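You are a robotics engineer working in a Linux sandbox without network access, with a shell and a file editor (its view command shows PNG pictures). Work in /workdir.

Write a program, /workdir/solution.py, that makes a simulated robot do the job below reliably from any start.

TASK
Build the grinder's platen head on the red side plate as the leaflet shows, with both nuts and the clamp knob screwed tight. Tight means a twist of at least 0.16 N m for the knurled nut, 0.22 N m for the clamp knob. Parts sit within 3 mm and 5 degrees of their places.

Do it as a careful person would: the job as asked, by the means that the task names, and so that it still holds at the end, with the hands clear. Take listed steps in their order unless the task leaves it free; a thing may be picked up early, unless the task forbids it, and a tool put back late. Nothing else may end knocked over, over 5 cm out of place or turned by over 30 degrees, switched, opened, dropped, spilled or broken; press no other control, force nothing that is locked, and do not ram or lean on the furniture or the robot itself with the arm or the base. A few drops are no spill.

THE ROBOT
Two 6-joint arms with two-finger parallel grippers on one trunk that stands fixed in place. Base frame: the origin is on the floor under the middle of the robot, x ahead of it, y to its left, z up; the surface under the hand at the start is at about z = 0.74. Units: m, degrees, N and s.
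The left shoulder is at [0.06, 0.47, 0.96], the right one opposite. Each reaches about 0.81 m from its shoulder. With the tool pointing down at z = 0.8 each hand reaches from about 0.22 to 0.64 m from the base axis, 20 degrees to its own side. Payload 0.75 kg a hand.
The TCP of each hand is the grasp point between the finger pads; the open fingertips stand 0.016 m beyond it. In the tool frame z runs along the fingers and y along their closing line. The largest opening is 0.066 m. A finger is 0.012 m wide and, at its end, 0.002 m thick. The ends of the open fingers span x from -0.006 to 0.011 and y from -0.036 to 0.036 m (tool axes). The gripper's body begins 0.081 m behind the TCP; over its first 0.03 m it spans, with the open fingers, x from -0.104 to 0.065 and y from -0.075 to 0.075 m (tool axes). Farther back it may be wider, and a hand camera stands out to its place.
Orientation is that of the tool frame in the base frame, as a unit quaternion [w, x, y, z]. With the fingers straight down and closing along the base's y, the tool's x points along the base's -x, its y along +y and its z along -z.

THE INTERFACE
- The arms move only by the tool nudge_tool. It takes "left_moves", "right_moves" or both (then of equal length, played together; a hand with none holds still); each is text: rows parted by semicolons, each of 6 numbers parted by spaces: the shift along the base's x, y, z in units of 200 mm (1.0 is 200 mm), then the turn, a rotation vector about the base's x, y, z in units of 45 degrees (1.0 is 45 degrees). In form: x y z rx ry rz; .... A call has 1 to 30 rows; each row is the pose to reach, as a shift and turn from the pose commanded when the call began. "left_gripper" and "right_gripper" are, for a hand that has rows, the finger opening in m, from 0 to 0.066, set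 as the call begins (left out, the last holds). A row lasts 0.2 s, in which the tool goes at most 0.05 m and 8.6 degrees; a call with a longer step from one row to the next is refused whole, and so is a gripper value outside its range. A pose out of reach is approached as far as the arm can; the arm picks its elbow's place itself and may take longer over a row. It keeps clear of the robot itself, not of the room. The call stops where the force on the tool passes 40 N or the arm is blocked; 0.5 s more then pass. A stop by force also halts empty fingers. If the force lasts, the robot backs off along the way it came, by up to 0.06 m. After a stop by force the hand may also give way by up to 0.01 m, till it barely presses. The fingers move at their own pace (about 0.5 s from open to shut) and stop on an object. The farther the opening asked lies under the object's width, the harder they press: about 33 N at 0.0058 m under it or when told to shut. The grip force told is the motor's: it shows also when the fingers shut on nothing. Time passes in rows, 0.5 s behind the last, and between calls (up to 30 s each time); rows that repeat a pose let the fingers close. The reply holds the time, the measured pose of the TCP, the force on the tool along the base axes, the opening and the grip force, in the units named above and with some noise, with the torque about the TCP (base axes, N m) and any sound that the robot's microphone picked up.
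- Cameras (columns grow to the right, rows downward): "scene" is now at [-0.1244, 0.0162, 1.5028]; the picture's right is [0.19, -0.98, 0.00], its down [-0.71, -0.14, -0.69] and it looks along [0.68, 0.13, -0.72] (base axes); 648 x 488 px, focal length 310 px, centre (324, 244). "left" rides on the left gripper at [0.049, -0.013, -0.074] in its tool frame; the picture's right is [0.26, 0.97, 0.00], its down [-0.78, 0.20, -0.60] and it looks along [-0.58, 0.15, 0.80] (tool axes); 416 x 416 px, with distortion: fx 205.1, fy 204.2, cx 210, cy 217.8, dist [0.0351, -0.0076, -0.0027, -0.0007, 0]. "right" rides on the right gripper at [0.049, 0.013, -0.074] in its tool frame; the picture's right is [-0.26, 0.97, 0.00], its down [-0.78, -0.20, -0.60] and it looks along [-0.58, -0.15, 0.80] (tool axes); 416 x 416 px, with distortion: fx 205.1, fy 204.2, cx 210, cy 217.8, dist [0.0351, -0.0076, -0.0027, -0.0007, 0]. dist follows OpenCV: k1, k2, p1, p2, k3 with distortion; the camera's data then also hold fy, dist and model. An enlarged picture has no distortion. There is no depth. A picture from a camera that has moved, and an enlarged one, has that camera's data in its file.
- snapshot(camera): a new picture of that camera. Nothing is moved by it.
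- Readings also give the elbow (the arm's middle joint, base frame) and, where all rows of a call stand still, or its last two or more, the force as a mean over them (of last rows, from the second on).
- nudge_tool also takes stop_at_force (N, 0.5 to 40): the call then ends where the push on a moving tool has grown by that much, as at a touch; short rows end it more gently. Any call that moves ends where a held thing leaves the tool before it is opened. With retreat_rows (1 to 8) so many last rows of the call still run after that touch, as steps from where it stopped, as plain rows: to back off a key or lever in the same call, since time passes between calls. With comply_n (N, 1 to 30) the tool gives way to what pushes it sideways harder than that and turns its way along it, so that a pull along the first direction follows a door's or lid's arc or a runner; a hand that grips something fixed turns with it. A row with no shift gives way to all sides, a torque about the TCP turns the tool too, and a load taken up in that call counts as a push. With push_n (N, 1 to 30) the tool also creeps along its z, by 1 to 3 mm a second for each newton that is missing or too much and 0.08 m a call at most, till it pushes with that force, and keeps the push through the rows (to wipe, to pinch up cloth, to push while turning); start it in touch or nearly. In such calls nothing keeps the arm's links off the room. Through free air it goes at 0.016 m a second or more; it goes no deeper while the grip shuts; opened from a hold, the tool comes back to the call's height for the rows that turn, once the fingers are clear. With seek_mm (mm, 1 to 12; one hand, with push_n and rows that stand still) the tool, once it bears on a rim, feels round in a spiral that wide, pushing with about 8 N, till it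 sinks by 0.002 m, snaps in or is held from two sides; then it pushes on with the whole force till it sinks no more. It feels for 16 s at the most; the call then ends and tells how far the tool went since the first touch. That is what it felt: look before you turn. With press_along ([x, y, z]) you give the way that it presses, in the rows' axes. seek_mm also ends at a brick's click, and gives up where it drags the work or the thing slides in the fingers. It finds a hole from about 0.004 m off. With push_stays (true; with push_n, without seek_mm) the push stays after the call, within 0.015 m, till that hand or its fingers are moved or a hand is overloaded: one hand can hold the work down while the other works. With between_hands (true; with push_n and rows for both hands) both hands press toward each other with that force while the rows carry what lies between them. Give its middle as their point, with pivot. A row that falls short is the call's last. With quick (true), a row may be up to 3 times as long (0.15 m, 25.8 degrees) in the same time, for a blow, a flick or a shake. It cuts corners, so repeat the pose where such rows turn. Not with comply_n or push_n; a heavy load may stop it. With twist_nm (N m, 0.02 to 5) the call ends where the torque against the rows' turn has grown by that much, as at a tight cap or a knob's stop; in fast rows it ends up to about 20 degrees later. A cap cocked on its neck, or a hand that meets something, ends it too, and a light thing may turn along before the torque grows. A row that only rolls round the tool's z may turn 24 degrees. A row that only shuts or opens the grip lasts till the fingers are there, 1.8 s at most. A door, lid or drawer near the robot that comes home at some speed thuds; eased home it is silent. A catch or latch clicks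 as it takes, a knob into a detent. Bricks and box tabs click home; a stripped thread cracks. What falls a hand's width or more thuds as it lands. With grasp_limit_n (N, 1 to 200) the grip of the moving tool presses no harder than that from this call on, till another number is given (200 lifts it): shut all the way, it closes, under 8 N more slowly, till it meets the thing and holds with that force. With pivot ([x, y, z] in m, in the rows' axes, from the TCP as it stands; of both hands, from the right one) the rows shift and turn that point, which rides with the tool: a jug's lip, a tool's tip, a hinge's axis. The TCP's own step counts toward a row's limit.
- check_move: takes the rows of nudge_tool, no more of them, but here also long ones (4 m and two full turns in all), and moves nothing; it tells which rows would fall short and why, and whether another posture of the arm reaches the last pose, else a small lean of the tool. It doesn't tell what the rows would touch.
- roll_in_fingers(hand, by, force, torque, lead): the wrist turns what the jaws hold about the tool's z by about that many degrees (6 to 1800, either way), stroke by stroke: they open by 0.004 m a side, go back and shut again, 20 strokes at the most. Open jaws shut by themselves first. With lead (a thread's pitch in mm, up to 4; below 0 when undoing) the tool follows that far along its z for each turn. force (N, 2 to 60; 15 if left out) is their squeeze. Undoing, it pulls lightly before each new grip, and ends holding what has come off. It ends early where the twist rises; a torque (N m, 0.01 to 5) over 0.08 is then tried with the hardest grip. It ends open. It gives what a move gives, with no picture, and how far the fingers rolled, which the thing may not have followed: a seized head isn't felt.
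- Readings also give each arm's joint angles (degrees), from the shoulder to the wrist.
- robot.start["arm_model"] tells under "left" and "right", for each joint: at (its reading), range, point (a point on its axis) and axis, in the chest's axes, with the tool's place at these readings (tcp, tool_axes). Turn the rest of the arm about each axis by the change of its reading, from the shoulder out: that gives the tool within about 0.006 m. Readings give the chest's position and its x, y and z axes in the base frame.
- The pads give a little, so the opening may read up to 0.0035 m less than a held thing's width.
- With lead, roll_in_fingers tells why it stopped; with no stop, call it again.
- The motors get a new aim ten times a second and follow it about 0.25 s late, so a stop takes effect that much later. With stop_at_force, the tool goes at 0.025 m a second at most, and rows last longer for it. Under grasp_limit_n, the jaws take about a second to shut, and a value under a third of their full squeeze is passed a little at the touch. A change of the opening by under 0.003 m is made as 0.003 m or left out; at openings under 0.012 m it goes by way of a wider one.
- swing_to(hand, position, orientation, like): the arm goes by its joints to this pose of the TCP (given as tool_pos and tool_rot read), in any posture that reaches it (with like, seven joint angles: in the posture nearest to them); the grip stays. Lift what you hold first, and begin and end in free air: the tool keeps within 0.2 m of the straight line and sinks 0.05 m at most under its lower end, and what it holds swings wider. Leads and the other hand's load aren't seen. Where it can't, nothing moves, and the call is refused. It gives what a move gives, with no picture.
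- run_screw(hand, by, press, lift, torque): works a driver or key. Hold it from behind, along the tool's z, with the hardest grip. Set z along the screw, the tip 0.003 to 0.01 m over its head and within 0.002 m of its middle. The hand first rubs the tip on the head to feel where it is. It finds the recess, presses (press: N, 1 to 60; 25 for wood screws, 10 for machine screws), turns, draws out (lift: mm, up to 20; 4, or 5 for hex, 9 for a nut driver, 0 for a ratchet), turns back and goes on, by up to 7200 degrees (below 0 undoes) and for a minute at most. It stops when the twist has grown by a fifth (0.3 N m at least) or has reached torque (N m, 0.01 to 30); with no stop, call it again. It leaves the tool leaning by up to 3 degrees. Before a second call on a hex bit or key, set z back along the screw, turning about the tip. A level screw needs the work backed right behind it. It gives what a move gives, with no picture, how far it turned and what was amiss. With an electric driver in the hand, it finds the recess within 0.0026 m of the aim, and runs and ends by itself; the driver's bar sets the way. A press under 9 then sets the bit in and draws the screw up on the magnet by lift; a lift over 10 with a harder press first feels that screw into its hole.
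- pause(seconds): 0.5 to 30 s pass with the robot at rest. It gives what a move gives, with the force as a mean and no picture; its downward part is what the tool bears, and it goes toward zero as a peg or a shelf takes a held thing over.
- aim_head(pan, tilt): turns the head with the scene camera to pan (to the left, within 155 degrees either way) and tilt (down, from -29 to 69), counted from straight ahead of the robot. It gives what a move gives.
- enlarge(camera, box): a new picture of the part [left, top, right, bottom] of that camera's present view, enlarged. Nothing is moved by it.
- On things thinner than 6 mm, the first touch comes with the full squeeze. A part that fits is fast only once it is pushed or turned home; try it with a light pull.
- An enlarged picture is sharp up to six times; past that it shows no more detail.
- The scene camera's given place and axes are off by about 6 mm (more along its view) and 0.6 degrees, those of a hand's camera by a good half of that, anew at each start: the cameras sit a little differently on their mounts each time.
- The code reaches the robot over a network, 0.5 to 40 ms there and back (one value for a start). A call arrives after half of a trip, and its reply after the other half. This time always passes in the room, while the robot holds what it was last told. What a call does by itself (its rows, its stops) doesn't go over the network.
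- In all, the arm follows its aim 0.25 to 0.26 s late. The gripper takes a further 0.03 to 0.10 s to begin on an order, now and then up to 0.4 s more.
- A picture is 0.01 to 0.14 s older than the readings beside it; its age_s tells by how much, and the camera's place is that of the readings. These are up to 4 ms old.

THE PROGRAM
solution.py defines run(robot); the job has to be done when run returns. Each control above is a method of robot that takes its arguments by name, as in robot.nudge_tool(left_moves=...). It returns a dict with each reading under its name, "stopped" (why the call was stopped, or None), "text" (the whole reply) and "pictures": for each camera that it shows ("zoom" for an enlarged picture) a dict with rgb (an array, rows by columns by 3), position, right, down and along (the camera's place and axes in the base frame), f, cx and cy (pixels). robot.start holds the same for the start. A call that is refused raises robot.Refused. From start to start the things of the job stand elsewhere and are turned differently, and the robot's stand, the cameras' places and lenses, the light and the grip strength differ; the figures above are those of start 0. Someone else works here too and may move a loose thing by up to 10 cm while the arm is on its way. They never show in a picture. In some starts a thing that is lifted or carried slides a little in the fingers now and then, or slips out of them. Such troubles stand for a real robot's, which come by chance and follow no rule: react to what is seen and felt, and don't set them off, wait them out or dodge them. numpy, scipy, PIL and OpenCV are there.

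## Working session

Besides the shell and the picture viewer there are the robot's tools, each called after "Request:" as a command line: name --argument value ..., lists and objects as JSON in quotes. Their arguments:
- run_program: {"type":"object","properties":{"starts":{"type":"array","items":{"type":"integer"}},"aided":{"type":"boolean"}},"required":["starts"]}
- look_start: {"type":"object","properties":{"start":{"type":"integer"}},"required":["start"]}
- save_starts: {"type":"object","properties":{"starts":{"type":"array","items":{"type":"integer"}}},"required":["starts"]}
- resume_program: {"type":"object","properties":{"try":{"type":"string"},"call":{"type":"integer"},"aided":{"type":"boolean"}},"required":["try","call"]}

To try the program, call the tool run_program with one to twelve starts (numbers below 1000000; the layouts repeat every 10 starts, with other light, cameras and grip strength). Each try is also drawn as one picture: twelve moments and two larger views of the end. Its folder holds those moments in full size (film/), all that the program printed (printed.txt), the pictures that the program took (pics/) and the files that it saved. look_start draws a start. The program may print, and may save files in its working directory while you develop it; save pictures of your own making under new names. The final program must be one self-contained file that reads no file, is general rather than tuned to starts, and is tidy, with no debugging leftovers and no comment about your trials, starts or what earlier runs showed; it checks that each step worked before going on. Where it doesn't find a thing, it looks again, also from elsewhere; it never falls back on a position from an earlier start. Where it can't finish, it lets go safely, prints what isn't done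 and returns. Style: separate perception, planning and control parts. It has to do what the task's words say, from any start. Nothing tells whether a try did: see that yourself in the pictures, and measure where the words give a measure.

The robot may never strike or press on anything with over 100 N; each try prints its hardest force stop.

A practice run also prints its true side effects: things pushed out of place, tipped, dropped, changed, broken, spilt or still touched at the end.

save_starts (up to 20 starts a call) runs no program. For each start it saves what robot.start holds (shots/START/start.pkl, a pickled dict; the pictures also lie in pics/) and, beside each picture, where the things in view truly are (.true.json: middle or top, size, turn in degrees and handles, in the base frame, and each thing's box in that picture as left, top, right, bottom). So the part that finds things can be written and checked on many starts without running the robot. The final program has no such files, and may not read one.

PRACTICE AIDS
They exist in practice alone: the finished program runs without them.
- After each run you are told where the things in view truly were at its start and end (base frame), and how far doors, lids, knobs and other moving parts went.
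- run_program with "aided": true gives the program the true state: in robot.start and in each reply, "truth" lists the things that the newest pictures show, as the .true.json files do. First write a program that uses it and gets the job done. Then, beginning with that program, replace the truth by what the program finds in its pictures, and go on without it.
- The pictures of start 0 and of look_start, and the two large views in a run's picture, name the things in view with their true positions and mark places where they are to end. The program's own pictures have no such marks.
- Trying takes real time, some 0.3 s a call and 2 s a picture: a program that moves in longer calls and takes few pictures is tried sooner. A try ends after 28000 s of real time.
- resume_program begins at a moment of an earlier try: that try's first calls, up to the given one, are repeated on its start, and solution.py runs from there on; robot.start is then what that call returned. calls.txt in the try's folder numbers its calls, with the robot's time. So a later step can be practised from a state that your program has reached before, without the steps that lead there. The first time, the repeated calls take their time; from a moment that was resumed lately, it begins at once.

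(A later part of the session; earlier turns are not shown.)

```bash
cd /workdir; cat src/00* src/10_geometry.py src/20_shapes.py 2>/dev/null
```

```text
"""Builds the platen head of a belt grinder with two arms.

The parts are, in order: geometry, the shapes of the things, the arm model, perception,
planning, control and the job. Lengths are in metres, and poses are 4x4 matrices in the base
frame. A hand's pose is that of the point midway between its fingertips.
"""
from collections import namedtuple
from dataclasses import dataclass, field
from operator import itemgetter
import pickle, time  #DBG

import cv2
import numpy as np
from scipy.spatial import ConvexHull
from scipy.spatial.transform import Rotation

MM = 0.001
DEG = np.pi / 180
UP = np.array([0.0, 0.0, 1.0])
first = itemgetter(0)


class Trouble(Exception):
    """A step did not work."""


# ======================================================================================
# Geometry
# ======================================================================================

def frame(position=(0, 0, 0), rotation=None):
    pose = np.eye(4)
    pose[:3, 3] = position
    if rotation is not None:
        pose[:3, :3] = rotation
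    return pose


def inverse(pose):
    return frame(-pose[:3, :3].T @ pose[:3, 3], pose[:3, :3].T)


def apply(pose, points):
    return points @ pose[:3, :3].T + pose[:3, 3]


def twist(x):
    """The pose with the shift x[:3] and the rotation vector x[3:]."""
    return frame(x[:3], Rotation.from_rotvec(x[3:]).as_matrix())


def untwist(pose):
    return np.r_[pose[:3, 3], Rotation.from_matrix(pose[:3, :3]).as_rotvec()]


def turn(axis, angle):
    """The pose that is turned about the axis with this index."""
    i, j = (axis + 1) % 3, (axis + 2) % 3
    pose = np.eye(4)
    pose[i, i] = pose[j, j] = np.cos(angle)
    pose[j, i] = np.sin(angle)
    pose[i, j] = -pose[j, i]
    return pose


def raised(pose, height):
    return frame(UP * height) @ pose


def difference(a, b):
    """The shift and the turn, in base axes, that lead from pose b to pose a."""
    return np.r_[a[:3, 3] - b[:3, 3], Rotation.from_matrix(a[:3, :3] @ b[:3, :3].T).as_rotvec()]


def displaced(pose, x):
    """The pose shifted by x[:3] and turned about its own origin by x[3:], in base axes."""
    return frame(pose[:3, 3] + x[:3], Rotation.from_rotvec(x[3:]).as_matrix() @ pose[:3, :3])


def between(a, b, step, angle):
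    """Evenly spaced poses after a, up to and including b."""
    x = difference(b, a)
    count = int(np.ceil(max(np.linalg.norm(x[:3]) / step, np.linalg.norm(x[3:]) / angle, 1)))
    return [displaced(a, x * k / count) for k in range(1, count + 1)]


def heading(pose):
    return np.arctan2(pose[1, 0], pose[0, 0])


def lean(pose):
    return np.arccos(np.clip(pose[2, 2], -1, 1))


def upright(pose):
    return frame(pose[:3, 3]) @ turn(2, heading(pose))


def wrapped(angle):
    return (angle + np.pi) % (2 * np.pi) - np.pi


def apart(a, b):
    """The level distance of two points."""
    return np.linalg.norm(np.asarray(a)[..., :2] - np.asarray(b)[..., :2], axis=-1)


def grid(*axes):
    return np.stack(np.meshgrid(*axes, indexing="ij"), -1).reshape(-1, len(axes))


def span(half, step):
    count = int(round(half / step))
    return np.arange(-count, count + 1) * step


def lathe(profile, centre=(0, 0), sides=48):
    """Points on the circles (radius, height) about an upright axis; given in mm."""
    angles = np.arange(sides) * 2 * np.pi / sides
    circle = np.c_[np.cos(angles), np.sin(angles)]
    return MM * np.vstack([np.c_[circle * r + centre, np.full(sides, z)] for r, z in profile])


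def drum(radius, chamfer, height, foot=0):
    top = foot + height
    return lathe([(radius - chamfer, foot), (radius, foot + chamfer),
                  (radius, top - chamfer), (radius - chamfer, top)])


def block(xs, ys, zs):
    """The points of a lattice; given in mm."""
    return MM * grid(xs, ys, zs)
# ======================================================================================
# Shapes of the things
# ======================================================================================

TABLE = 0.74
PEG_SEAT = TABLE + 17 * MM
PLATE_TOP = TABLE + 56 * MM
AXLE_TOP = 85.2 * MM
STUD_TOP = 20.5 * MM
AXLES = {"left": MM * np.array([0, 90, 0]), "right": MM * np.array([0, -90, 0])}
STUD = MM * np.array([14, 0, 0])
PLATEN_FOOT = 8 * MM
PLATEN_FACE = -36.35 * MM

# How the colour changes from outside an outline to its inside.
REDDER = np.array([1.0, -1.0, 0.0])
BLUER = np.array([-1.0, 0.0, 1.0])
YELLOWER = np.array([0.0, 1.0, -1.0])
DARKER = np.full(3, -0.5)
EITHER = np.zeros(3)


def solid(points):
    """The face planes of the convex body round these points."""
    return np.unique(ConvexHull(points).equations.round(6), axis=0)


def post(radius, foot, top, centre=(0, 0)):
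    return solid(lathe([(radius, foot), (radius, top)], centre, 24))


class Shape:
    """Convex features (points, colour change) that show as outlines, and convex solids."""

    def __init__(self, features=(), solids=()):
        self.features, self.solids = list(features), list(solids)

    def __add__(self, other):
        return Shape(self.features + other.features, self.solids + other.solids)

    def at(self, pose):
        back = inverse(pose)
        return Shape([(apply(pose, points), cue) for points, cue in self.features],
                     [planes @ back for planes in self.solids])


def plate_shape():
    corners = np.array([[-26.64, -117.8], [25.81, -117.8], [85.03, -39.77],
                        [85.03, 39.77], [25.81, 117.8], [-26.64, 117.8]])
    sides = corners - np.roll(corners, 1, 0)
    normals = sides[:, ::-1] * [1, -1] / np.linalg.norm(sides, axis=1, keepdims=True)
    rim = []
    for corner, a, b in zip(corners, normals, np.roll(normals, -1, 0)):
        centre = corner - 15.7 * (a + b) / (1 + a @ b)
        angles = np.arctan2(a[1], a[0]) + np.arccos(a @ b) * np.linspace(0, 1, 8)
        for radius, z in ((14.86, 0), (15.7, -0.84), (15.7, -9.71), (14.86, -10.55)):
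            rim.append(np.c_[centre + radius * np.c_[np.cos(angles), np.sin(angles)], [z] * 8])
    rim = MM * np.vstack(rim)
    shape = Shape([(rim, REDDER)], [solid(rim[::7])])
    for side in (1, -1):
        axle, pin = (0, 90 * side), (14, 25 * side)
        shape += Shape([(lathe([(5.9, 0), (5.9, 71.5)], axle), EITHER),
                        (lathe([(5, 72.5), (5, 83.1), (2.9, 85.2)], axle), EITHER),
                        (lathe([(3.7, 0), (3.7, 9.85), (2.5, 11.05)], pin), -REDDER)],
                       [post(5.9, 0.6, 71.3, axle), post(5, 69, 84, axle)])
    shape += Shape([(lathe([(4.05, 0), (4.05, 18.4), (1.9, 20.5)], (14, 0)), -REDDER)]
                   + [(lathe([(4.3, 0), (3, 1)], (x, 0)), -REDDER) for x in (52.3, 72.35)],
                   [post(4, 0.6, 19, (14, 0)), solid(block((95, 185), (-30, 30), (-56, 8)))])
    return shape


def platen_shape():
    face = np.vstack([block((-38.6, -34.1), (-58, 58), (0, 63.3)),
                      block((-39.3, -33.4), (-57.3, 57.3), (0, 63.3)),
                      block((-38.6, -34.1), (-57.3, 57.3), (0, 64))])
    foot = block((-33.4, 17.7), (-37, 37), (0, 8))
    holes = [(lathe([(4.2, 8)], (0, y)), DARKER) for y in (-25, 0, 25)]
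    return Shape([(face, EITHER), (foot, EITHER)] + holes, [solid(face), solid(foot)])


def hand_shape(opening):
    """The fingers, in the frame of their tips."""
    solids = []
    for side in (1, -1):
        inner = opening / 2 / MM
        finger = np.vstack([block((-5, 5), (inner, inner + 1.6), (0,)),
                            block((-27.3, 18), (inner + 6.2, inner + 30), (-65,))])
        root = block((-30, 30), (inner + 4, inner + 30), (-100, -55))
        solids += [solid(finger * [1, side, 1]), solid(root * [1, side, 1])]
    return Shape([], solids)


def fingertip_shape(opening):
    """The outlines of the fingers' ends; a collar hides where the model is cut off."""
    shape = Shape()
    for side in (1, -1):
        inner = opening / 2 / MM
        finger = np.vstack([block((-4.95,), (inner, inner + 1.6), (-0.26,)),
                            block((4.95,), (inner, inner + 1.6), (0,)),
                            block((-15.2, 10.95), (inner + 2.86, inner + 14.87), (-30,))])
        collar = block((-17, 13), (inner + 1, inner + 17), (-32, -26))
        shape += Shape([(finger * [1, side, 1], DARKER)], [solid(collar * [1, side, 1])])
    return shape


def hand_points(opening):
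    """Points on the underside of the whole gripper, in the frame of the fingertips."""
    inner = opening / 2 / MM
    finger = np.vstack([block(np.linspace(-5 - 0.343 * up, 5 + 0.2 * up, 3 + up // 20),
                              inner + np.linspace(0.095 * up, 1.6 + 0.44 * up, 2 + up // 30), (-up,))
                        for up in range(0, 71, 7)])
    return np.vstack([finger, finger * [1, -1, 1],
                      block(span(30, 10), span(75, 10), (-97,)),
                      block(np.arange(36, 67, 10), span(30, 10), (-84,)),
                      block(np.arange(-112, -30, 10), span(30, 10), (-106,))])


@dataclass(eq=False)
class Kind:
    """A kind of part. Its frame has its origin in the middle of its underside."""
    name: str
    radius: float
    height: float
    shape: Shape
    colour: str
    coloured: np.ndarray        # points that show the colour when seen from above
    plain: np.ndarray           # points that do not

    @property
    def hull(self):
        return np.vstack([points for points, _ in self.shape.features])


def ring(name, radius, height, features, colour, coloured, plain):
    return Kind(name, radius * MM, height * MM, Shape(features, [post(radius, 0, height)]),
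                colour, lathe(coloured, sides=8), lathe(plain, sides=8))


def wheel(name, cue, colour):
    features = [(drum(25.18, 1.15, 48), cue), (lathe([(20.48, 48)]), -cue)]
    return ring(name, 25.4, 48, features, colour, [(22.8, 48)], [(18.3, 48)])


PLATE = plate_shape()
SPACER = ring("spacer", 10, 12, [(drum(9.87, 0.39, 12), DARKER)],
              "black", [(8, 12)], [(19, 6)])
BEARING = ring("bearing", 16, 10, [(drum(15.7, 0.56, 10), EITHER), (lathe([(13.32, 10)]), REDDER),
                                   (lathe([(9.29, 10)]), -REDDER)],
               "red", [(11.3, 10)], [(7, 10), (15.3, 10)])
SLEEVE = ring("sleeve", 9, 36, [(drum(8.83, 0.12, 36), YELLOWER), (lathe([(6.27, 35)]), DARKER)],
              "brass", [(5, 8), (5, 18), (7.6, 36)], [(16, 36)])
BLACK_WHEEL = wheel("black wheel", DARKER, "black")
BLUE_WHEEL = wheel("blue wheel", BLUER, "blue")
WASHER = ring("washer", 12, 5, [(drum(11.97, 0.44, 5), REDDER)],
              "orange", [(9.3, 5)], [(18, 3)])
NUT = ring("nut", 15, 14, [(drum(14.5, 1, 14), EITHER), (lathe([(14.05, 14)]), EITHER),
                           (lathe([(6.28, 14)]), EITHER)],
           "steel", [(10, 14)], [(24, 7)])
KNOB = Kind("clamp knob", 17 * MM, 77 * MM,
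            Shape([(lathe([(15.7, 61), (16.35, 61.7), (16.35, 74.5), (13.5, 77.3)]), DARKER),
                   (lathe([(7, 0), (7, 62)]), EITHER)],
                  [post(16.3, 61, 75), post(7, 0, 62)]),
            "black", lathe([(5, 77), (12, 75)], sides=8), lathe([(27, 70)], sides=8))
PLATEN = Kind("platen", 70 * MM, 64 * MM, platen_shape(), "grey",
              block((-37,), (-52, -26, 0, 26, 52), (10, 32, 56)),
              np.vstack([block((-37,), (-68, 68), (10, 32, 56)),
                         block((-44,), (-40, 0, 40), (-8,))]))
STOCK = {SPACER: 2, BEARING: 4, SLEEVE: 2, BLACK_WHEEL: 1, BLUE_WHEEL: 1,
         WASHER: 2, NUT: 2, PLATEN: 1, KNOB: 1}


@dataclass(eq=False)
class Thing:
    kind: Kind
    pose: np.ndarray
    fitted: bool = False

    @property
    def place(self):
        return self.pose[:3, 3]


@dataclass
class Bench:
    """What is known of the plate and the parts."""
    plate: np.ndarray
    things: list = field(default_factory=list)
    free_spots: np.ndarray = None       # rows of x, y and the radius of bare table round them

    def loose(self, kind=None):
        return [thing for thing in self.things if not thing.fitted and kind in (None, thing.kind)]

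    def fixture(self, without=None):
        """The plate with the parts that are on it, in the plate's frame."""
        return sum((thing.kind.shape.at(inverse(self.plate) @ thing.pose) for thing in self.things
                    if thing.fitted and thing is not without), PLATE)

    def solids(self, without=None):
        shapes = [PLATE.at(self.plate)] + [thing.kind.shape.at(thing.pose)
                                           for thing in self.things if thing is not without]
        return [planes for shape in shapes for planes in shape.solids]
```

```bash
cd /workdir; cat src/30_arm_model.py src/40_perception.py
```

```text
# ======================================================================================
# Arm model
# ======================================================================================

UPPER_ARM = np.array([0.05955, 0, 0.3])
FOREARM = 0.3
WRIST_TO_TCP = 0.1997
TCP_TO_TIPS = frame((1.8 * MM, 0, 16 * MM))
ELBOW_STRAIGHT = np.arctan2(UPPER_ARM[0], UPPER_ARM[2])
LINKS = np.array([[0, 0, 0], [0, 0, 0], UPPER_ARM, [0, 0, 0.2], [0, 0, 0.1], [0, 0, 0.1047]])
LINK_MASSES = np.array([0, 0.8, 0.32, 0.41, 0.12, 0.75])
LINK_CENTRES = np.array([[0, 0, 0], [0.01, 0, 0.21], [0, 0, 0.105],
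                         [0, 0, 0.05], [0, 0, 0.045], [-0.012, 0, 0]])
JOINT_AXES = (2, 1, 1, 2, 1, 2)
JOINT_LOW = np.array([-175, -104, 2, -175, -105, -175]) * DEG
JOINT_HIGH = np.array([175, 70, 178, 175, 126, 175]) * DEG


def reserve(joints):
    """The angle that is left before a joint's end or before the arm is too nearly straight."""
    return min(joints[2] - ELBOW_STRAIGHT - 15 * DEG,
               3 * min((joints - JOINT_LOW).min(), (JOINT_HIGH - joints).min()) - 3 * DEG)


class Kinematics:
    """An arm as drawn: six joint angles give the pose of its TCP."""

    def __init__(self, side):
        sign = -1 if side == "left" else 1
        self.shoulder = np.array([0.06, -0.47 * sign, 0.96])
        self.signs = np.array([sign, 1, 1, sign, 1, sign])

    def links(self, joints):
        pose, poses = frame(self.shoulder), []
        for link, axis, angle in zip(LINKS, JOINT_AXES, joints * self.signs):
            pose = pose @ frame(link) @ turn(axis, angle)
            poses.append(pose)
        return poses

    def tool(self, joints):
        return self.links(joints)[-1] @ frame((0, 0, WRIST_TO_TCP - LINKS[5, 2]))

    def joints(self, tool):
        """The elbow-up angles for a pose; beyond reach, those of the stretched arm."""
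        wrist = tool[:3, 3] - WRIST_TO_TCP * tool[:3, 2] - self.shoulder
        upper = np.linalg.norm(UPPER_ARM)
        bend = np.arccos(np.clip(
            (wrist @ wrist - upper ** 2 - FOREARM ** 2) / (2 * upper * FOREARM), -1, 1))
        swing = np.arctan2(wrist[1], wrist[0])
        lift = (np.arctan2(np.hypot(*wrist[:2]), wrist[2]) - ELBOW_STRAIGHT
                - np.arctan2(FOREARM * np.sin(bend), upper + FOREARM * np.cos(bend)))
        elbow = bend + ELBOW_STRAIGHT
        rest = (turn(2, swing) @ turn(1, lift + elbow)).T[:3, :3] @ tool[:3, :3]
        return self.signs * [swing, lift, elbow, np.arctan2(rest[1, 2], rest[0, 2]),
                             np.arccos(np.clip(rest[2, 2], -1, 1)),
                             np.arctan2(rest[2, 1], -rest[2, 0])]

    def axes(self, links):
        return np.array([link[:3, axis] for link, axis in zip(links, JOINT_AXES)]) * self.signs[:, None]

    def jacobian(self, joints):
        links = self.links(joints)
        axes, origins = self.axes(links), np.array([link[:3, 3] for link in links])
        return np.c_[np.cross(axes, self.tool(joints)[:3, 3] - origins), axes].T

    def weight_torques(self, joints):
        links = self.links(joints)
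        centres = np.array([apply(link, centre) for link, centre in zip(links, LINK_CENTRES)])
        levers = [LINK_MASSES[k:] @ (centres[k:] - links[k][:3, 3]) for k in range(6)]
        return (self.axes(links) * np.cross(levers, -9.81 * UP)).sum(1)


class Calibration:
    """Where an arm's camera and fingertips truly are, learned from sightings of the plate.

    The unknowns are the joints' zero errors, their give under the arm's weight, a shift
    of the shoulder and the camera's error on its mount.
    """
    SPREAD = np.r_[[2 * DEG] * 6, np.array([0.001, 0.1, 0.1, 0.3, 0.5, 0.001]) * DEG,
                   [8 * MM] * 3, [1.5 * MM] * 3, [0.4 * DEG] * 3]
    SCATTER = np.diag(np.r_[[0.8 * MM] * 3, [0.2 * DEG] * 3] ** 2)

    def __init__(self, kinematics, mount):
        self.kinematics = kinematics
        self.mount = mount
        self.errors = np.zeros(len(self.SPREAD))
        self.sightings = []

    @property
    def tips_in_camera(self):
        return inverse(self.mount) @ TCP_TO_TIPS

    def camera(self, joints, errors=None, torques=None):
        errors = self.errors if errors is None else errors
        torques = self.kinematics.weight_torques(joints) if torques is None else torques
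        tool = self.kinematics.tool(joints + errors[:6] + errors[6:12] * torques)
        return frame(errors[12:15]) @ tool @ self.mount @ twist(errors[15:])

    def tips(self, joints):
        return self.camera(joints) @ self.tips_in_camera

    def joints(self, tips):
        """The joint readings at which the fingertips have this pose."""
        errors = self.errors
        true = self.kinematics.joints(
            frame(-errors[12:15]) @ tips @ inverse(self.mount @ twist(errors[15:]) @ self.tips_in_camera))
        return true - errors[:6] - errors[6:12] * self.kinematics.weight_torques(true - errors[:6])

    def learn(self, joints, seen, plate, information):
        """Takes in that the camera saw the plate at the pose seen, in the camera's frame."""
        covariance = np.linalg.inv(information + np.eye(6)) + self.SCATTER
        self.sightings.append((joints, self.kinematics.weight_torques(joints), seen,
                               np.linalg.cholesky(np.linalg.inv(covariance)).T))

        def misfit(errors):
            return np.concatenate([errors / self.SPREAD] + [
                weight @ difference(self.camera(angles, errors, torques) @ sight, plate)
                for angles, torques, sight, weight in self.sightings])

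        for _ in range(3 if len(self.sightings) < 8 else 1):
            now = misfit(self.errors)
            slopes = np.stack([misfit(self.errors + nudge) - now
                               for nudge in np.diag(self.SPREAD * 1e-3)], 1) * 1e3
            self.errors = self.errors - self.SPREAD * np.linalg.lstsq(slopes, now, rcond=None)[0]
# ======================================================================================
# Perception
# ======================================================================================

Samples = namedtuple("Samples", "points normals cues")
Fit = namedtuple("Fit", "pose quality count information")


class View:
    """An undistorted picture, its camera's pose and the solids that may hide things in it."""

    def __init__(self, picture):
        self.rgb = picture["rgb"]  #DBG
        self.image = cv2.GaussianBlur(picture["rgb"].astype(np.float32), (0, 0), 0.8)
        left, _, right = np.linalg.svd(
            np.column_stack([picture["right"], picture["down"], picture["along"]]))
        self.eye = frame(picture["position"], left @ right)
        self.focal = picture["f"]
        self.centre = np.array([picture["cx"], picture["cy"]]) - 0.5
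        self.size = np.array(self.image.shape[1::-1])
        self.screens = []
        self.colours = {}

    def project(self, points):
        """The pixels of points that are given in the camera's frame."""
        return points[..., :2] / np.maximum(points[..., 2:], MM) * self.focal + self.centre

    def pixels(self, points):
        return self.project(apply(inverse(self.eye), points))

    def shows(self, pixels, margin=3):
        return ((pixels > margin) & (pixels < self.size - 1 - margin)).all(-1)

    def on_level(self, pixels, height):
        """Where the rays through these pixels meet a level plane."""
        flat = (np.asarray(pixels, float) - self.centre) / self.focal
        rays = np.concatenate([flat, np.ones_like(flat[..., :1])], -1) @ self.eye[:3, :3].T
        return self.eye[:3, 3] + rays * (height - self.eye[2, 3]) / np.minimum(rays[..., 2:], -0.05)

    def colour(self, name):
        if name not in self.colours:
            self.colours[name] = colour_map(self.image, name)
        return self.colours[name]


def sample(image, pixels):
    """The image's values at a 2-D array of pixels."""
    pixels = pixels.astype(np.float32)
    return np.concatenate([cv2.remap(image, pixels[k:k + 30000], None, cv2.INTER_LINEAR,
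                                     borderMode=cv2.BORDER_REPLICATE)
                           for k in range(0, len(pixels), 30000)])


def ramp(value, low, high):
    return np.clip((value - low) / (high - low), 0, 1)


def colour_map(image, name):
    """How surely each pixel has the named colour, from 0 to 1."""
    red, green, blue = np.moveaxis(image + 6, -1, 0)
    light = image.mean(-1) / np.percentile(image.mean(-1), 75)
    redness, yellowness = np.log(red / green), np.log(green / blue)
    tint = np.abs(np.log(red / blue))
    maps = {
        "red": lambda: ramp(redness - yellowness, 0.2, 0.6),
        "orange": lambda: ramp(redness, 0.35, 0.55) * ramp(yellowness, 0.3, 0.5),
        "brass": lambda: ramp(yellowness, 0.6, 1.0) * ramp(redness, 0.7, 0.5),
        "blue": lambda: ramp(np.log(blue / red), 0.3, 0.7),
        "black": lambda: ramp(light, 0.42, 0.28) * ramp(tint, 0.7, 0.45),
        "steel": lambda: ramp(tint, 0.38, 0.22) * ramp(light, 0.35, 0.5),
        "grey": lambda: ramp(tint, 0.4, 0.25) * ramp(light, 0.88, 0.74),
    }
    return maps[name]().astype(np.float32)


def hidden(eye, points, solids, margin):
    """Which points lie behind or inside one of the solids, each grown by the margin."""
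    result = np.zeros(len(points), bool)
    for planes in solids:
        outside = planes[:, :3] @ eye + planes[:, 3] - margin
        nearing = -(points - eye) @ planes[:, :3].T
        crossing = outside / np.where(np.abs(nearing) < 1e-12, 1e-12, nearing)
        enter = np.where(nearing > -1e-12, crossing, 0).max(1)
        leave = np.where(nearing > -1e-12, 1, crossing).min(1)
        result |= np.maximum(enter, 0) < np.minimum(leave, 1)
    return result


def outline(view, points, spacing):
    """Evenly spaced points, with their normals, on the outline of points in the camera's frame."""
    points = points[points[:, 2] > 10 * MM]
    if len(points) < 3:
        return np.zeros((0, 3)), np.zeros((0, 2))
    hull = cv2.convexHull(view.project(points).astype(np.float32), returnPoints=False)[:, 0]
    heads, tails = points[hull], points[np.roll(hull, -1)]
    sides = view.project(tails) - view.project(heads)
    lengths = np.linalg.norm(sides, axis=1)
    ends = np.r_[0, np.cumsum(lengths)]
    along = np.arange(spacing / 2, min(ends[-1], 2e4), spacing)
    k = np.searchsorted(ends, along) - 1
    share = ((along - ends[k]) / lengths[k])[:, None]
    share = share * heads[k, 2:] / (share * heads[k, 2:] + (1 - share) * tails[k, 2:])
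    return heads[k] * (1 - share) + tails[k] * share, sides[k, ::-1] * [1, -1] / lengths[k, None]


def visible_edges(view, shape, pose, spacing=4):
    """The outline points of a shape, in its own frame, that the view should show."""
    seen = inverse(view.eye) @ pose
    parts = [outline(view, apply(seen, points), spacing) for points, _ in shape.features]
    cues = np.vstack([np.tile(cue, (len(part[0]), 1))
                      for part, (_, cue) in zip(parts, shape.features)])
    points, normals = (np.vstack(column) for column in zip(*parts))
    keep = view.shows(view.project(points))
    points, normals, cues = apply(inverse(seen), points[keep]), normals[keep], cues[keep]
    keep = ~hidden(inverse(seen)[:3, 3], points, shape.solids, -0.4 * MM)
    keep &= ~hidden(view.eye[:3, 3], apply(pose, points), view.screens, 1 * MM)
    return Samples(points[keep], normals[keep], cues[keep])


def contrast(change, cues):
    """How well a colour change, taken outward over an edge, agrees with the expected one."""
    return np.where(cues.any(-1), -(change * cues).sum(-1), 0.8 * np.linalg.norm(change, axis=-1))


def edge_support(view, pixels, edges, blur):
    """For each row of pixels, how well the picture has the edges there, from 0 to 1."""
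    image = cv2.GaussianBlur(view.image, (0, 0), blur)
    step = edges.normals * blur
    change = sample(image, pixels + step) - sample(image, pixels - step)
    strength = np.maximum(contrast(change, edges.cues), 0)
    return (strength / (strength + 16)).mean(-1)


def edge_offsets(view, pixels, edges, reach):
    """How far out along its normal each edge is found within reach, and how surely."""
    steps = np.arange(-reach - 1, reach + 1.01, 0.5)
    lines = pixels[:, None] + steps[:, None] * edges.normals[:, None]
    across = (edges.normals[:, ::-1] * [1, -1])[:, None]
    profile = sum(sample(view.image, lines + k * across) for k in (-1.2, 0, 1.2)) / 3
    strength = contrast(profile[:, 2:] - profile[:, :-2], edges.cues[:, None])
    before, middle, after = strength[:, :-2], strength[:, 1:-1], strength[:, 2:]
    peaks = middle * ((middle >= before) & (middle > after))
    steps = steps[2:-2]
    best = np.argmax(peaks * np.exp(-0.5 * (steps / (0.7 * reach)) ** 2), 1)
    at = np.arange(len(best)), best
    bend = np.minimum(before[at] - 2 * middle[at] + after[at], -1e-6)
    offsets = steps[best] + np.clip(0.25 * (before[at] - after[at]) / bend, -0.5, 0.5)
    return offsets, ramp(peaks[at], 2, 10)


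def refine(views, shape, pose, spread, reaches, prior=None):
    """Fits a shape's pose to the edges in the views.

    The spread tells how far it may shift and turn, in base axes, from the prior pose.
    """
    prior = pose if prior is None else prior
    stiffness = 1 / np.maximum(spread, 1e-7) ** 2
    for reach in reaches:
        rows = []
        for view in views:
            edges = visible_edges(view, shape, pose)
            if len(edges.points) < 4:
                continue
            points = apply(pose, edges.points)
            pixels = view.pixels(points)
            pull = np.stack([((view.pixels(points + nudge) - pixels) * edges.normals).sum(1) / 1e-6
                             for nudge in np.eye(3) * 1e-6], 1)
            rows.append((np.c_[pull, np.cross(points - pose[:3, 3], pull)],
                         *edge_offsets(view, pixels, edges, reach)))
        if not rows:
            return Fit(pose, 0.0, 0, np.zeros((6, 6)))
        slopes, offsets, sureness = (np.concatenate(column) for column in zip(*rows))
        drift, step = difference(pose, prior), np.zeros(6)
        for _ in range(6):
            weights = sureness / (1 + ((offsets - slopes @ step) / (0.3 * reach)) ** 2) / 4
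            information = slopes.T @ (slopes * weights[:, None])
            step = np.linalg.solve(information + np.diag(stiffness),
                                   slopes.T @ (weights * offsets) - stiffness * drift)
        pose = displaced(pose, step)
    agreeing = (np.abs(offsets - slopes @ step) < 1.2) & (sureness > 0.2)
    return Fit(pose, agreeing.mean(), agreeing.sum(), information)


def sweep(view, shape, pose, moves, blur):
    """The pose, after one of these small shifts and turns, that has the best edge support."""
    edges = visible_edges(view, shape, pose, 6)
    if len(edges.points) < 4:
        return pose
    edges = Samples(*(column[::len(column) // 150 + 1] for column in edges))
    arms = edges.points @ pose[:3, :3].T
    turns = Rotation.from_rotvec(moves[:, 3:]).as_matrix()
    points = arms @ turns.transpose(0, 2, 1) + (pose[:3, 3] + moves[:, :3])[:, None]
    return displaced(pose, moves[np.argmax(edge_support(view, view.pixels(points), edges, blur))])


def shifts(xs=(0,), ys=(0,), zs=(0,), yaws=(0,)):
    return grid(xs, ys, zs, (0,), (0,), yaws)


def freedom(level, vertical, tilt=0.0, yaw=0.0):
    return np.array([level, level, vertical, tilt, tilt, yaw])


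def colour_match(view, kind, pose, places):
    """How well a part, turned as in pose, would explain the colours at each of these places."""
    colours = view.colour(kind.colour)
    inner, outer = (view.pixels(places[:, None] + points @ pose[:3, :3].T)
                    for points in (kind.coloured, kind.plain))
    match = sample(colours, inner).mean(1) - sample(colours, outer).mean(1)
    return match * view.shows(inner).all(1)


def spot_plate(view):
    """The rough place of the red plate: the largest red patch."""
    count, _, stats, middles = cv2.connectedComponentsWithStats(
        (view.colour("red") > 0.9).astype(np.uint8))
    for k in 1 + np.argsort(-stats[1:count, cv2.CC_STAT_AREA])[:3]:
        place = view.on_level(middles[k], PLATE_TOP)
        distance = np.linalg.norm(place - view.eye[:3, 3])
        if 0.006 < stats[k, cv2.CC_STAT_AREA] * (distance / view.focal) ** 2 < 0.04:
            yield place


def fit_plate(view, place):
    """The plate's pose in a close view from the scene camera, given its rough place."""
    fits = []
    for yaw in span(40 * DEG, 20 * DEG):
        pose = frame(place) @ turn(2, yaw) @ frame((-20 * MM, 0, 0))
        moves = shifts(span(18 * MM, 3 * MM), span(12 * MM, 3 * MM), yaws=span(9 * DEG, 3 * DEG))
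        pose = sweep(view, Shape(PLATE.features[:1]), pose, moves, 3)
        fits.append(refine([view], PLATE, pose, freedom(20 * MM, 8 * MM, 0.6 * DEG, 0.1),
                           (10, 8, 6, 4, 3, 2)))
    return max(fits, key=lambda fit: fit.quality)


def fit_part(views, kind, pose, slack, spread):
    """Fits a part that lies within slack, sideways, of the given pose."""
    view = views[0]
    pixel = np.linalg.norm(pose[:3, 3] - view.eye[:3, 3]) / view.focal
    step = max(slack / 12, 1.5 * pixel)
    yaws = span(12 * DEG, 3 * DEG) if kind is PLATEN else (0,)
    blur = max(step / pixel * 0.6, 1.2)
    start = sweep(view, kind.shape, pose, shifts(span(slack, step), span(slack, step), yaws=yaws), blur)
    return refine(views, kind.shape, start, spread, (2 * blur + 2, blur + 2, 2.5, 2))


def fit_on_pin(view, kind, seat, reach):
    """Fits a part that may be anywhere on its pin, up to reach above its seat."""
    near = span(3 * MM, 1.5 * MM)
    start = sweep(view, kind.shape, raised(seat, reach / 2), shifts(near, near, span(reach / 2, 1 * MM)), 2)
    return max((refine([view], kind.shape, pose, freedom(2 * MM, 4 * MM, 3 * DEG), (6, 4, 2.5, 2))
                for pose in (seat, start)), key=lambda fit: fit.quality)


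def colour_peaks(view, kind, level, count):
    """The poses on a level where the colours suit a part best."""
    corners = view.on_level(grid((0, view.size[0]), (0, view.size[1])), level)
    low = np.maximum(corners.min(0), (0.2, -0.65, 0))
    high = np.minimum(corners.max(0), (0.85, 0.65, 1))
    step = 4 * MM if kind is PLATEN else 1.5 * MM
    places = grid(np.arange(low[0], high[0], step), np.arange(low[1], high[1], step), (level,))
    places = places[view.shows(view.pixels(places), -40)]
    if not len(places):
        return
    turns = [turn(2, yaw) for yaw in (span(72 * DEG, 8 * DEG) if kind is PLATEN else (0,))]
    matches = np.array([colour_match(view, kind, pose, places) for pose in turns])
    for _ in range(count):
        k, best = np.unravel_index(matches.argmax(), matches.shape)
        if matches[k, best] < 0.15:
            return
        yield frame(places[best]) @ turns[k], matches[k, best]
        matches[:, apart(places, places[best]) < kind.radius + 6 * MM] = 0


def fit_fingertips(view, opening):
    """The fingertips' true pose in a view whose camera is given in the frame of the tips."""
    shape, near = fingertip_shape(opening), span(9 * MM, 1.5 * MM)
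    start = sweep(view, shape, np.eye(4), shifts(near, near, near), 3)
    return refine([view], shape, start, freedom(5 * MM, 5 * MM), (8, 5, 3, 2))


def fit_fixture(views, shape, pose, slack):
    """The apparent pose of the plate and what is on it, seen by a camera off by about slack."""
    view, start = views[0], pose
    blur = 1.0
    if slack > 3 * MM:
        near = span(slack, slack / 9)
        blur = max(1.5, 0.07 * slack * view.focal / np.linalg.norm(pose[:3, 3] - view.eye[:3, 3]))
        start = sweep(view, shape, pose, shifts(near, near, span(slack / 2, slack / 4),
                                                span(3 * slack, 1.5 * slack)), blur)
    spread = freedom(slack, slack, 2 * slack, 2 * slack)
    reaches = (3 * blur + 3, 2 * blur + 3, blur + 3, 3, 2, 2)
    return refine(views, shape, start, spread, reaches, pose)


Sighting = namedtuple("Sighting", "kind pose score view")


def levels_of(kind):
    return (TABLE,) if kind.radius > 20 * MM else (PEG_SEAT,)


def sight_parts(view, kind, count):
    """Where in a view parts of a kind seem to be, with a score from 0 to 1."""
    for level in levels_of(kind):
        for pose, match in colour_peaks(view, kind, level, count):
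            spread = freedom(4 * MM, 1 * MM, 0, 0.1 if kind is PLATEN else 0)
            fit = fit_part([view], kind, pose, 4 * MM, spread)
            if fit.count > 12:
                yield Sighting(kind, fit.pose, match * fit.quality, view)


def overlap(a, b):
    """Whether two sightings claim the same pixels."""
    for one, other in ((a, b), (b, a)):
        probes = apply(one.pose, one.kind.coloured)
        solids = other.kind.shape.at(other.pose).solids
        if hidden(one.view.eye[:3, 3], probes, solids, 0).mean() > 0.6:
            return True
    return False


def find_parts(views, wanted):
    """The most convincing sightings, no more of a kind than wanted tells."""
    sightings = [sighting for kind, count in wanted.items() if count for view in views
                 for sighting in sight_parts(view, kind, 2 * STOCK[kind] + 4)]
    found = []
    for sighting in sorted(sightings, key=lambda sighting: -sighting.score):
        room = wanted[sighting.kind] - sum(other.kind is sighting.kind for other in found)
        if room and sighting.score > 0.4 and not any(overlap(sighting, other) for other in found):
            found.append(sighting)
    return found


def bare_table(view, places):
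    """For each place, the radius within which the table is bare."""
    radii = np.arange(0, 101, 5)
    discs = places[:, None] + lathe([(radius, 0) for radius in radii], sides=32)
    shades = np.log(sample(view.image, view.pixels(discs)) + 6)
    shades -= np.median(shades.reshape(-1, 3), axis=0)
    bare = (np.abs(shades.mean(-1)) < 0.3) & (np.ptp(shades, axis=-1) < 0.16)
    rings = bare.reshape(len(places), len(radii), 32).sum(-1) >= 31
    return np.cumprod(rings, axis=1).sum(1) * 5 * MM - 5 * MM
```

```bash
cd /workdir; cat src/50_planning.py src/60_control.py
```

```text
# ======================================================================================
# Planning
# ======================================================================================

WIDEST = 0.066
HOVER = 16 * MM
CRUISE = TABLE + 105 * MM       # above every loose part
LONGEST_STROKE = 150 * DEG

# The pitch of a thread, how far a part runs down it and the twist that makes the part tight.
Thread = namedtuple("Thread", "pitch travel torque")
THREADS = {NUT: Thread(1.5 * MM, 9 * MM, 0.16), KNOB: Thread(1.25 * MM, 10 * MM, 0.22)}

# How high above a part's underside the fingertips hold it.
HOLDS = {SPACER: 3.5 * MM, BEARING: 2.5 * MM, SLEEVE: 20 * MM, BLACK_WHEEL: 26 * MM,
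         BLUE_WHEEL: 26 * MM, WASHER: 0, NUT: 2.5 * MM, KNOB: 63 * MM, PLATEN: 42 * MM}

# A goal for a part: its pose there, how far above that it starts onto its pin, and its thread.
Seat = namedtuple("Seat", "pose entry thread")

# How a hand carries a part: the part's poses at both ends; the hand's pose in the part's frame
# as the fingers shut and as they hold it; their opening; the angle of one stroke of screwing.
Carry = namedtuple("Carry", "cost side source goal approach grasp opening stroke")


def assembly_steps(plate):
    """The leaflet's steps in their order, as (kind, where, seat)."""
    def seat(kind, where, height, pin):
        return Seat(plate @ frame(where + UP * height), pin - height, THREADS.get(kind))

    wheels = {"left": BLACK_WHEEL, "right": BLUE_WHEEL}
    steps = []
    for kind, height in ((SPACER, 0), (BEARING, 12), (SLEEVE, 22), (None, 16),
                         (BEARING, 58), (WASHER, 68), (NUT, 73.5)):
        for side, axle in AXLES.items():
            part = kind or wheels[side]
            steps.append((part, "on the %s axle" % side, seat(part, axle, height * MM, AXLE_TOP)))
    return steps + [(PLATEN, "on its pins", seat(PLATEN, STUD, 0, STUD_TOP)),
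                    (KNOB, "on the stud", seat(KNOB, STUD, PLATEN_FOOT, STUD_TOP))]


def grip_width(kind):
    return 6 * MM if kind is PLATEN else 2 * kind.radius


def hand_pose(position, azimuth, tilt):
    """Fingers down, the camera looking toward the azimuth, the tips leaning that way by tilt."""
    return frame(position) @ turn(2, azimuth) @ turn(1, np.pi - tilt)


def bearing_to(calibration, place):
    """The azimuth of a place as seen from an arm's shoulder."""
    x, y, _ = place - calibration.kinematics.shoulder
    return np.arctan2(y, x)


def clearances(points, solids):
    """How far the points stay beside or above each solid."""
    return np.array([(points @ planes[:, :3].T + planes[:, 3])[:, planes[:, 2] > -0.5].max(1).min()
                     for planes in solids])


class Planner:
    """Finds the least awkward way for one arm to carry one part to a seat."""

    def __init__(self, side, calibration, bench, thing):
        self.side, self.calibration, self.thing = side, calibration, thing
        self.solids = bench.solids(thing)
        self.opening = min(max(grip_width(thing.kind) + 14 * MM, 32 * MM), WIDEST)
        self.points = hand_points(self.opening)

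    def cost(self, pose, rise, ease):
        """How awkward a hand pose is, with the way up from it; ease is the reserve to aim at."""
        spare = min(reserve(self.calibration.joints(raised(pose, height))) for height in (0, rise))
        if spare < 4 * DEG:
            return np.inf
        body = apply(pose, self.points)
        gaps = np.r_[clearances(body, self.solids), body[body[:, 2] > pose[2, 3] + 0.01, 2].min() - TABLE]
        crowding = (np.maximum(10 * MM - gaps, 0) / (2 * MM)) ** 2
        overhang = max(body[:, 0].max() - max(pose[0, 3] + 0.04, 0.62), 0)
        return crowding.sum() + (max(ease - spare, 0) / (6 * DEG)) ** 2 + (overhang / 0.025) ** 2

    def take_cost(self, pose):
        return self.cost(pose, self.thing.kind.height - HOLDS[self.thing.kind] + 2 * HOVER, 22 * DEG)

    def put_cost(self, pose, seat):
        return self.cost(pose, seat.entry + HOVER, (36 if seat.entry else 22) * DEG)

    def headings(self, place):
        """A round part's frames at a place, from clockwise round, each with a cost for its turn."""
        return [(frame(place) @ turn(2, bearing_to(self.calibration, place) + aside),
                 (aside / (60 * DEG)) ** 2) for aside in span(120 * DEG, 10 * DEG)]

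    def best_goal(self, grasp, seat):
        """The cost, the pose and the stroke for a round part at its seat."""
        headings = self.headings(seat.pose[:3, 3])
        costs = np.array([self.put_cost(pose @ grasp, seat) + extra for pose, extra in headings])
        counts = range(4, int(round(LONGEST_STROKE / (10 * DEG))) + 1) if seat.thread else (0,)
        cost, last, count = min((costs[k - count:k + 1].max() + (count and (20 / count) ** 2), k, count)
                                for count in counts for k in range(count, len(costs)))
        return cost, headings[last][0], count * 10 * DEG

    def ring_plans(self, seat):
        kind, best = self.thing.kind, np.inf
        pad = min((kind.height - HOLDS[kind]) / 2, 6 * MM)
        for tilt in np.array([0, 8, 15, 22, 29, 36, -10]) * DEG:
            if (tilt / (10 * DEG)) ** 2 > best:
                continue
            grasp = hand_pose((pad * np.tan(tilt), 0, HOLDS[kind] + 4 * MM * abs(np.sin(tilt))), 0, tilt)
            take, source = min(((self.take_cost(pose @ grasp) + extra, pose)
                                for pose, extra in self.headings(self.thing.place)), key=first)
            put, goal, stroke = self.best_goal(grasp, seat)
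            cost = take + put + (tilt / (10 * DEG)) ** 2
            best = min(best, cost)
            yield Carry(cost, self.side, source, goal, grasp, grasp, self.opening, stroke)

    def platen_plans(self, seat):
        """The fingers pinch the platen's face; to reach farther, they may tip it as they shut."""
        pinch, source = np.array([PLATEN_FACE, 0, HOLDS[PLATEN]]), self.thing.pose
        for azimuth, tilt in grid((90, -90), (-10, 0, 10, 20, 30, 40, 48)) * DEG:
            grasp = hand_pose(pinch, azimuth, tilt)
            put = self.put_cost(seat.pose @ grasp, seat) + (tilt / (15 * DEG)) ** 2
            for tip in np.array([0, 7, 14, 21, 28]) * DEG:
                approach = frame(pinch) @ turn(1, -tip) @ frame(-pinch) @ grasp
                cost = put + self.take_cost(source @ approach) + (tip / (5 * DEG)) ** 2
                yield Carry(cost, self.side, source, seat.pose, approach, grasp, self.opening, 0.0)

    def plan(self, seat):
        plans = self.platen_plans if self.thing.kind is PLATEN else self.ring_plans
        return min(plans(seat), key=first)


def staging_seat(bench, thing):
    """A bare spot on the table in front of the plate, where either hand gets at a part."""
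    spots = bench.free_spots
    room = spots[:, 2] - thing.kind.radius
    for other in bench.loose():
        if other is not thing:
            room = np.minimum(room, apart(spots, other.place) - other.kind.radius - thing.kind.radius)
    reach = np.hypot(spots[:, 0] - 0.06, np.abs(spots[:, 1]) + 0.47)
    cost = (np.maximum(50 * MM - room, 0) / (10 * MM)) ** 2 + (np.maximum(reach - 0.53, 0) / 0.02) ** 2
    x, y, _ = spots[np.argmin(cost)]
    return Seat(frame((x, y, TABLE)), 0.0, None)


def choose_carry(calibrations, bench, kind, seat):
    """Which part goes next, how and where to: to the seat, or first to a spot on the way."""
    if not bench.loose(kind):
        raise Trouble("no %s was found" % kind.name)
    options = []
    for thing in bench.loose(kind):
        staging = staging_seat(bench, thing)
        staged = Thing(kind, staging.pose)
        others = Bench(bench.plate, [other for other in bench.things if other is not thing])
        onward = min(Planner(side, calibration, others, staged).plan(seat).cost
                     for side, calibration in calibrations.items())
        for side, calibration in calibrations.items():
            planner = Planner(side, calibration, bench, thing)
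            direct, halfway = planner.plan(seat), planner.plan(staging)
            options += [(direct.cost, thing, direct, seat),
                        (halfway.cost + onward + 25, thing, halfway, staging)]
    cost, thing, carry, goal = min(options, key=first)
    if not np.isfinite(cost):
        raise Trouble("no hand reaches the %s" % kind.name)
    return thing, carry, goal


def within_reach(calibration, pose):
    """The pose, drawn toward the shoulder as far as is needed."""
    angle = bearing_to(calibration, pose[:3, 3])
    inward = frame(-4 * MM * np.array([np.cos(angle), np.sin(angle), 0]))
    for _ in range(40):
        if reserve(calibration.joints(pose)) > 3 * DEG:
            break
        pose = inward @ pose
    return pose


def route(calibration, solids, points, start, goal):
    """Hand poses that lead up from the start, over everything in the way and down to the goal."""
    begin, end = calibration.joints(start), calibration.joints(goal)
    count = int(max(np.linalg.norm(goal[:3, 3] - start[:3, 3]) / 0.03,
                    np.abs(end - begin).max() / (6 * DEG))) + 1
    arc = [calibration.tips(begin + (end - begin) * k / count) for k in range(count + 1)]
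    hang = max(pose[2, 3] - apply(pose, points)[:, 2].min() for pose in arc)
    for floor in np.arange(CRUISE + hang, 1.08, 10 * MM):
        heights = np.maximum(np.linspace(start[2, 3], goal[2, 3], count + 1), floor)
        way = [within_reach(calibration, raised(pose, height - pose[2, 3]))
               for pose, height in zip(arc, heights)]
        steps = [pose for a, b in zip(way, way[1:]) for pose in between(a, b, 12 * MM, 6 * DEG)]
        if all(clearances(apply(pose, points), solids).min() > 12 * MM for pose in steps):
            break
    return (between(start, way[0], 15 * MM, 5 * DEG) + way + [way[-1]]
            + between(way[-1], goal, 15 * MM, 5 * DEG))
# ======================================================================================
# Control
# ======================================================================================

SAG = np.array([0, 0.14, 0.16, 0.8, 0.8, 0]) * DEG          # per N m of the arm's weight
STICTION = np.array([0.3, 0.8, 0.45, 0.05, 0.15, 0.2]) * DEG


def reading_pose(reply, side):
    w, x, y, z = reply[side + "_tool_rot"]
    return frame(reply[side + "_tool_pos"], Rotation.from_quat([x, y, z, w]).as_matrix())


class Camera:
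    """Takes enlarged pictures of places in the room."""

    def __init__(self, robot, name):
        self.robot, self.name = robot, name
        self.lens = View(robot.start["pictures"][name])

    def photo(self, eye, points=None):
        """A view that holds the points, or the whole picture, for a camera that is at eye."""
        size = self.lens.size.astype(float)
        box = np.r_[0, 0, size]
        if points is not None:
            pixels = np.clip(self.lens.project(apply(inverse(eye), points)), 0, size)
            half = size / 2 * np.clip((np.ptp(pixels, axis=0) / size).max(), 1 / 6, 1)
            middle = np.clip((pixels.min(0) + pixels.max(0)) / 2, half, size - half)
            box = np.clip(np.r_[middle - half, middle + half], 0, np.r_[size, size])
        return View(self.robot.enlarge(camera=self.name, box=box.round(1).tolist())["pictures"]["zoom"])


class Arm:
    """Moves a hand's fingertips to true poses, allowing for sag and friction in the joints."""

    def __init__(self, robot, side):
        self.robot, self.side = robot, side
        self.kinematics = Kinematics(side)
        self.camera = Camera(robot, side)
        tool = reading_pose(robot.start, side)
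        self.calibration = Calibration(self.kinematics, inverse(tool) @ self.camera.lens.eye)
        self.local = np.eye(4)      # a correction that holds near the last sighting
        self.stiction = STICTION.copy()
        self.droop = np.zeros(6)
        self.load = None            # the part in the hand
        self.held = None            # its pose in the frame of the fingertips
        self.take(robot.start)
        self.aim = self.joints
        self.sure = False           # whether the aim is known to be the robot's own

    def take(self, reply):
        """Takes in the readings. The tool's pose is told more finely than the joint angles."""
        rough = np.delete(reply[self.side + "_joint angles"], 2) * DEG
        weights = np.array([10.0] * 3 + [0.75] * 3)
        slopes = self.kinematics.jacobian(rough) * weights[:, None]
        miss = difference(reading_pose(reply, self.side), self.kinematics.tool(rough)) * weights
        self.joints = rough + np.linalg.solve(slopes.T @ slopes + np.eye(6), slopes.T @ miss)
        self.opening = reply[self.side + "_opening"]
        self.reply = reply

    @property
    def eye(self):
        return self.local @ self.calibration.camera(self.joints)

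    @property
    def tips(self):
        return self.eye @ self.calibration.tips_in_camera

    def joints_for(self, tips):
        return self.calibration.joints(inverse(self.local) @ tips)

    def swing(self, tips):
        """Goes to a pose in free air by an absolute order, after which the aim is known."""
        joints = self.joints_for(tips)
        joints = joints - SAG * self.kinematics.weight_torques(joints)
        tool = self.kinematics.tool(joints)
        x, y, z, w = Rotation.from_matrix(tool[:3, :3]).as_quat().tolist()
        self.take(self.robot.swing_to(hand=self.side, position=tool[:3, 3].tolist(),
                                      orientation=[w, x, y, z],
                                      like=(np.insert(joints, 2, 0) / DEG).tolist()))
        self.sure = not self.reply["stopped"]
        self.aim = joints if self.sure else self.joints

    def send(self, aims, opening=None):
        """Plays the joint aims as rows."""
        options = {} if opening is None else {self.side + "_gripper": float(opening)}
        path, last = [], self.aim
        for aim in aims:
            step = difference(self.kinematics.tool(aim), self.kinematics.tool(last))
            count = int(max(np.linalg.norm(step[:3]) / 0.045, np.linalg.norm(step[3:]) / (8 * DEG))) + 1
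            path += [last + (aim - last) * k / count for k in range(1, count + 1)]
            last = aim
        for k in range(0, len(path), 30):
            origin = self.kinematics.tool(self.aim)
            rows = [difference(self.kinematics.tool(aim), origin) / np.repeat([0.2, 45 * DEG], 3)
                    for aim in path[k:k + 30]]
            moves = "; ".join(" ".join("%.6f" % value for value in row) for row in rows)
            self.take(self.robot.nudge_tool(**{self.side + "_moves": moves}, **options))
            self.aim = path[k:k + 30][-1]
            self.sure &= "out of reach" not in self.reply["text"]
            if self.reply["stopped"]:
                self.aim, self.sure = self.joints, False
                raise Trouble("the %s hand was stopped: %s" % (self.side, self.reply["stopped"]))

    def follow(self, poses, free=True, opening=None):
        """Moves the fingertips through the poses, one a row; free if nothing is touched."""
        start, last, ways, aims = self.joints, self.joints, np.zeros(6), []
        for pose in poses:
            target = self.joints_for(pose)
            if reserve(target) < -2 * DEG:
                raise Trouble("a pose is out of the %s arm's reach" % self.side)
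            moving = np.abs(target - last) > 0.04 * DEG
            ways, last = np.where(moving, np.sign(target - last), ways), np.where(moving, target, last)
            rest = last + self.droop - SAG * self.kinematics.weight_torques(target)
            aims.append(rest + ways * self.stiction)
        aims += [aims[-1], aims[-1], rest] if free else [aims[-1]]
        self.send(aims, opening)
        note("follow", side=self.side, start=start, q=self.joints, target=last, aim=self.aim, ways=ways, droop=self.droop, stiction=self.stiction, n=len(poses), free=free, err=difference(self.tips, poses[-1]), reply=self.reply)  #DBG
        if free and self.sure:
            short = np.clip(last - self.joints, -0.4 * DEG, 0.4 * DEG) * np.abs(ways)
            self.droop = self.droop + 0.15 * short
            self.stiction = np.clip(self.stiction + 0.1 * short * ways, STICTION / 2, 2 * STICTION)

    def line(self, pose, step=8 * MM, free=True):
        self.follow(between(self.tips, pose, step, 3 * DEG), free)

    def settle(self, pose, level=0.9 * MM, vertical=2 * MM):
        """Goes straight to a pose in free air, and again until it is near enough."""
        for attempt in range(7):
            miss = difference(pose, self.tips)
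            error = max(np.linalg.norm(miss[:2]) / level, abs(miss[2]) / vertical,
                        np.linalg.norm(miss[3:]) / (0.8 * DEG))
            if error < 1 + 0.15 * max(attempt - 2, 0):
                return True
            self.line(pose)
        self.sure = False
        return error < 3

    def grip(self, opening):
        self.send([self.aim] * 4, opening)

    def photo(self, points=None, screens=()):
        view = self.camera.photo(self.eye, points)
        view.eye = self.eye
        view.screens = hand_shape(self.opening).at(self.tips).solids + list(screens)
        return view
```

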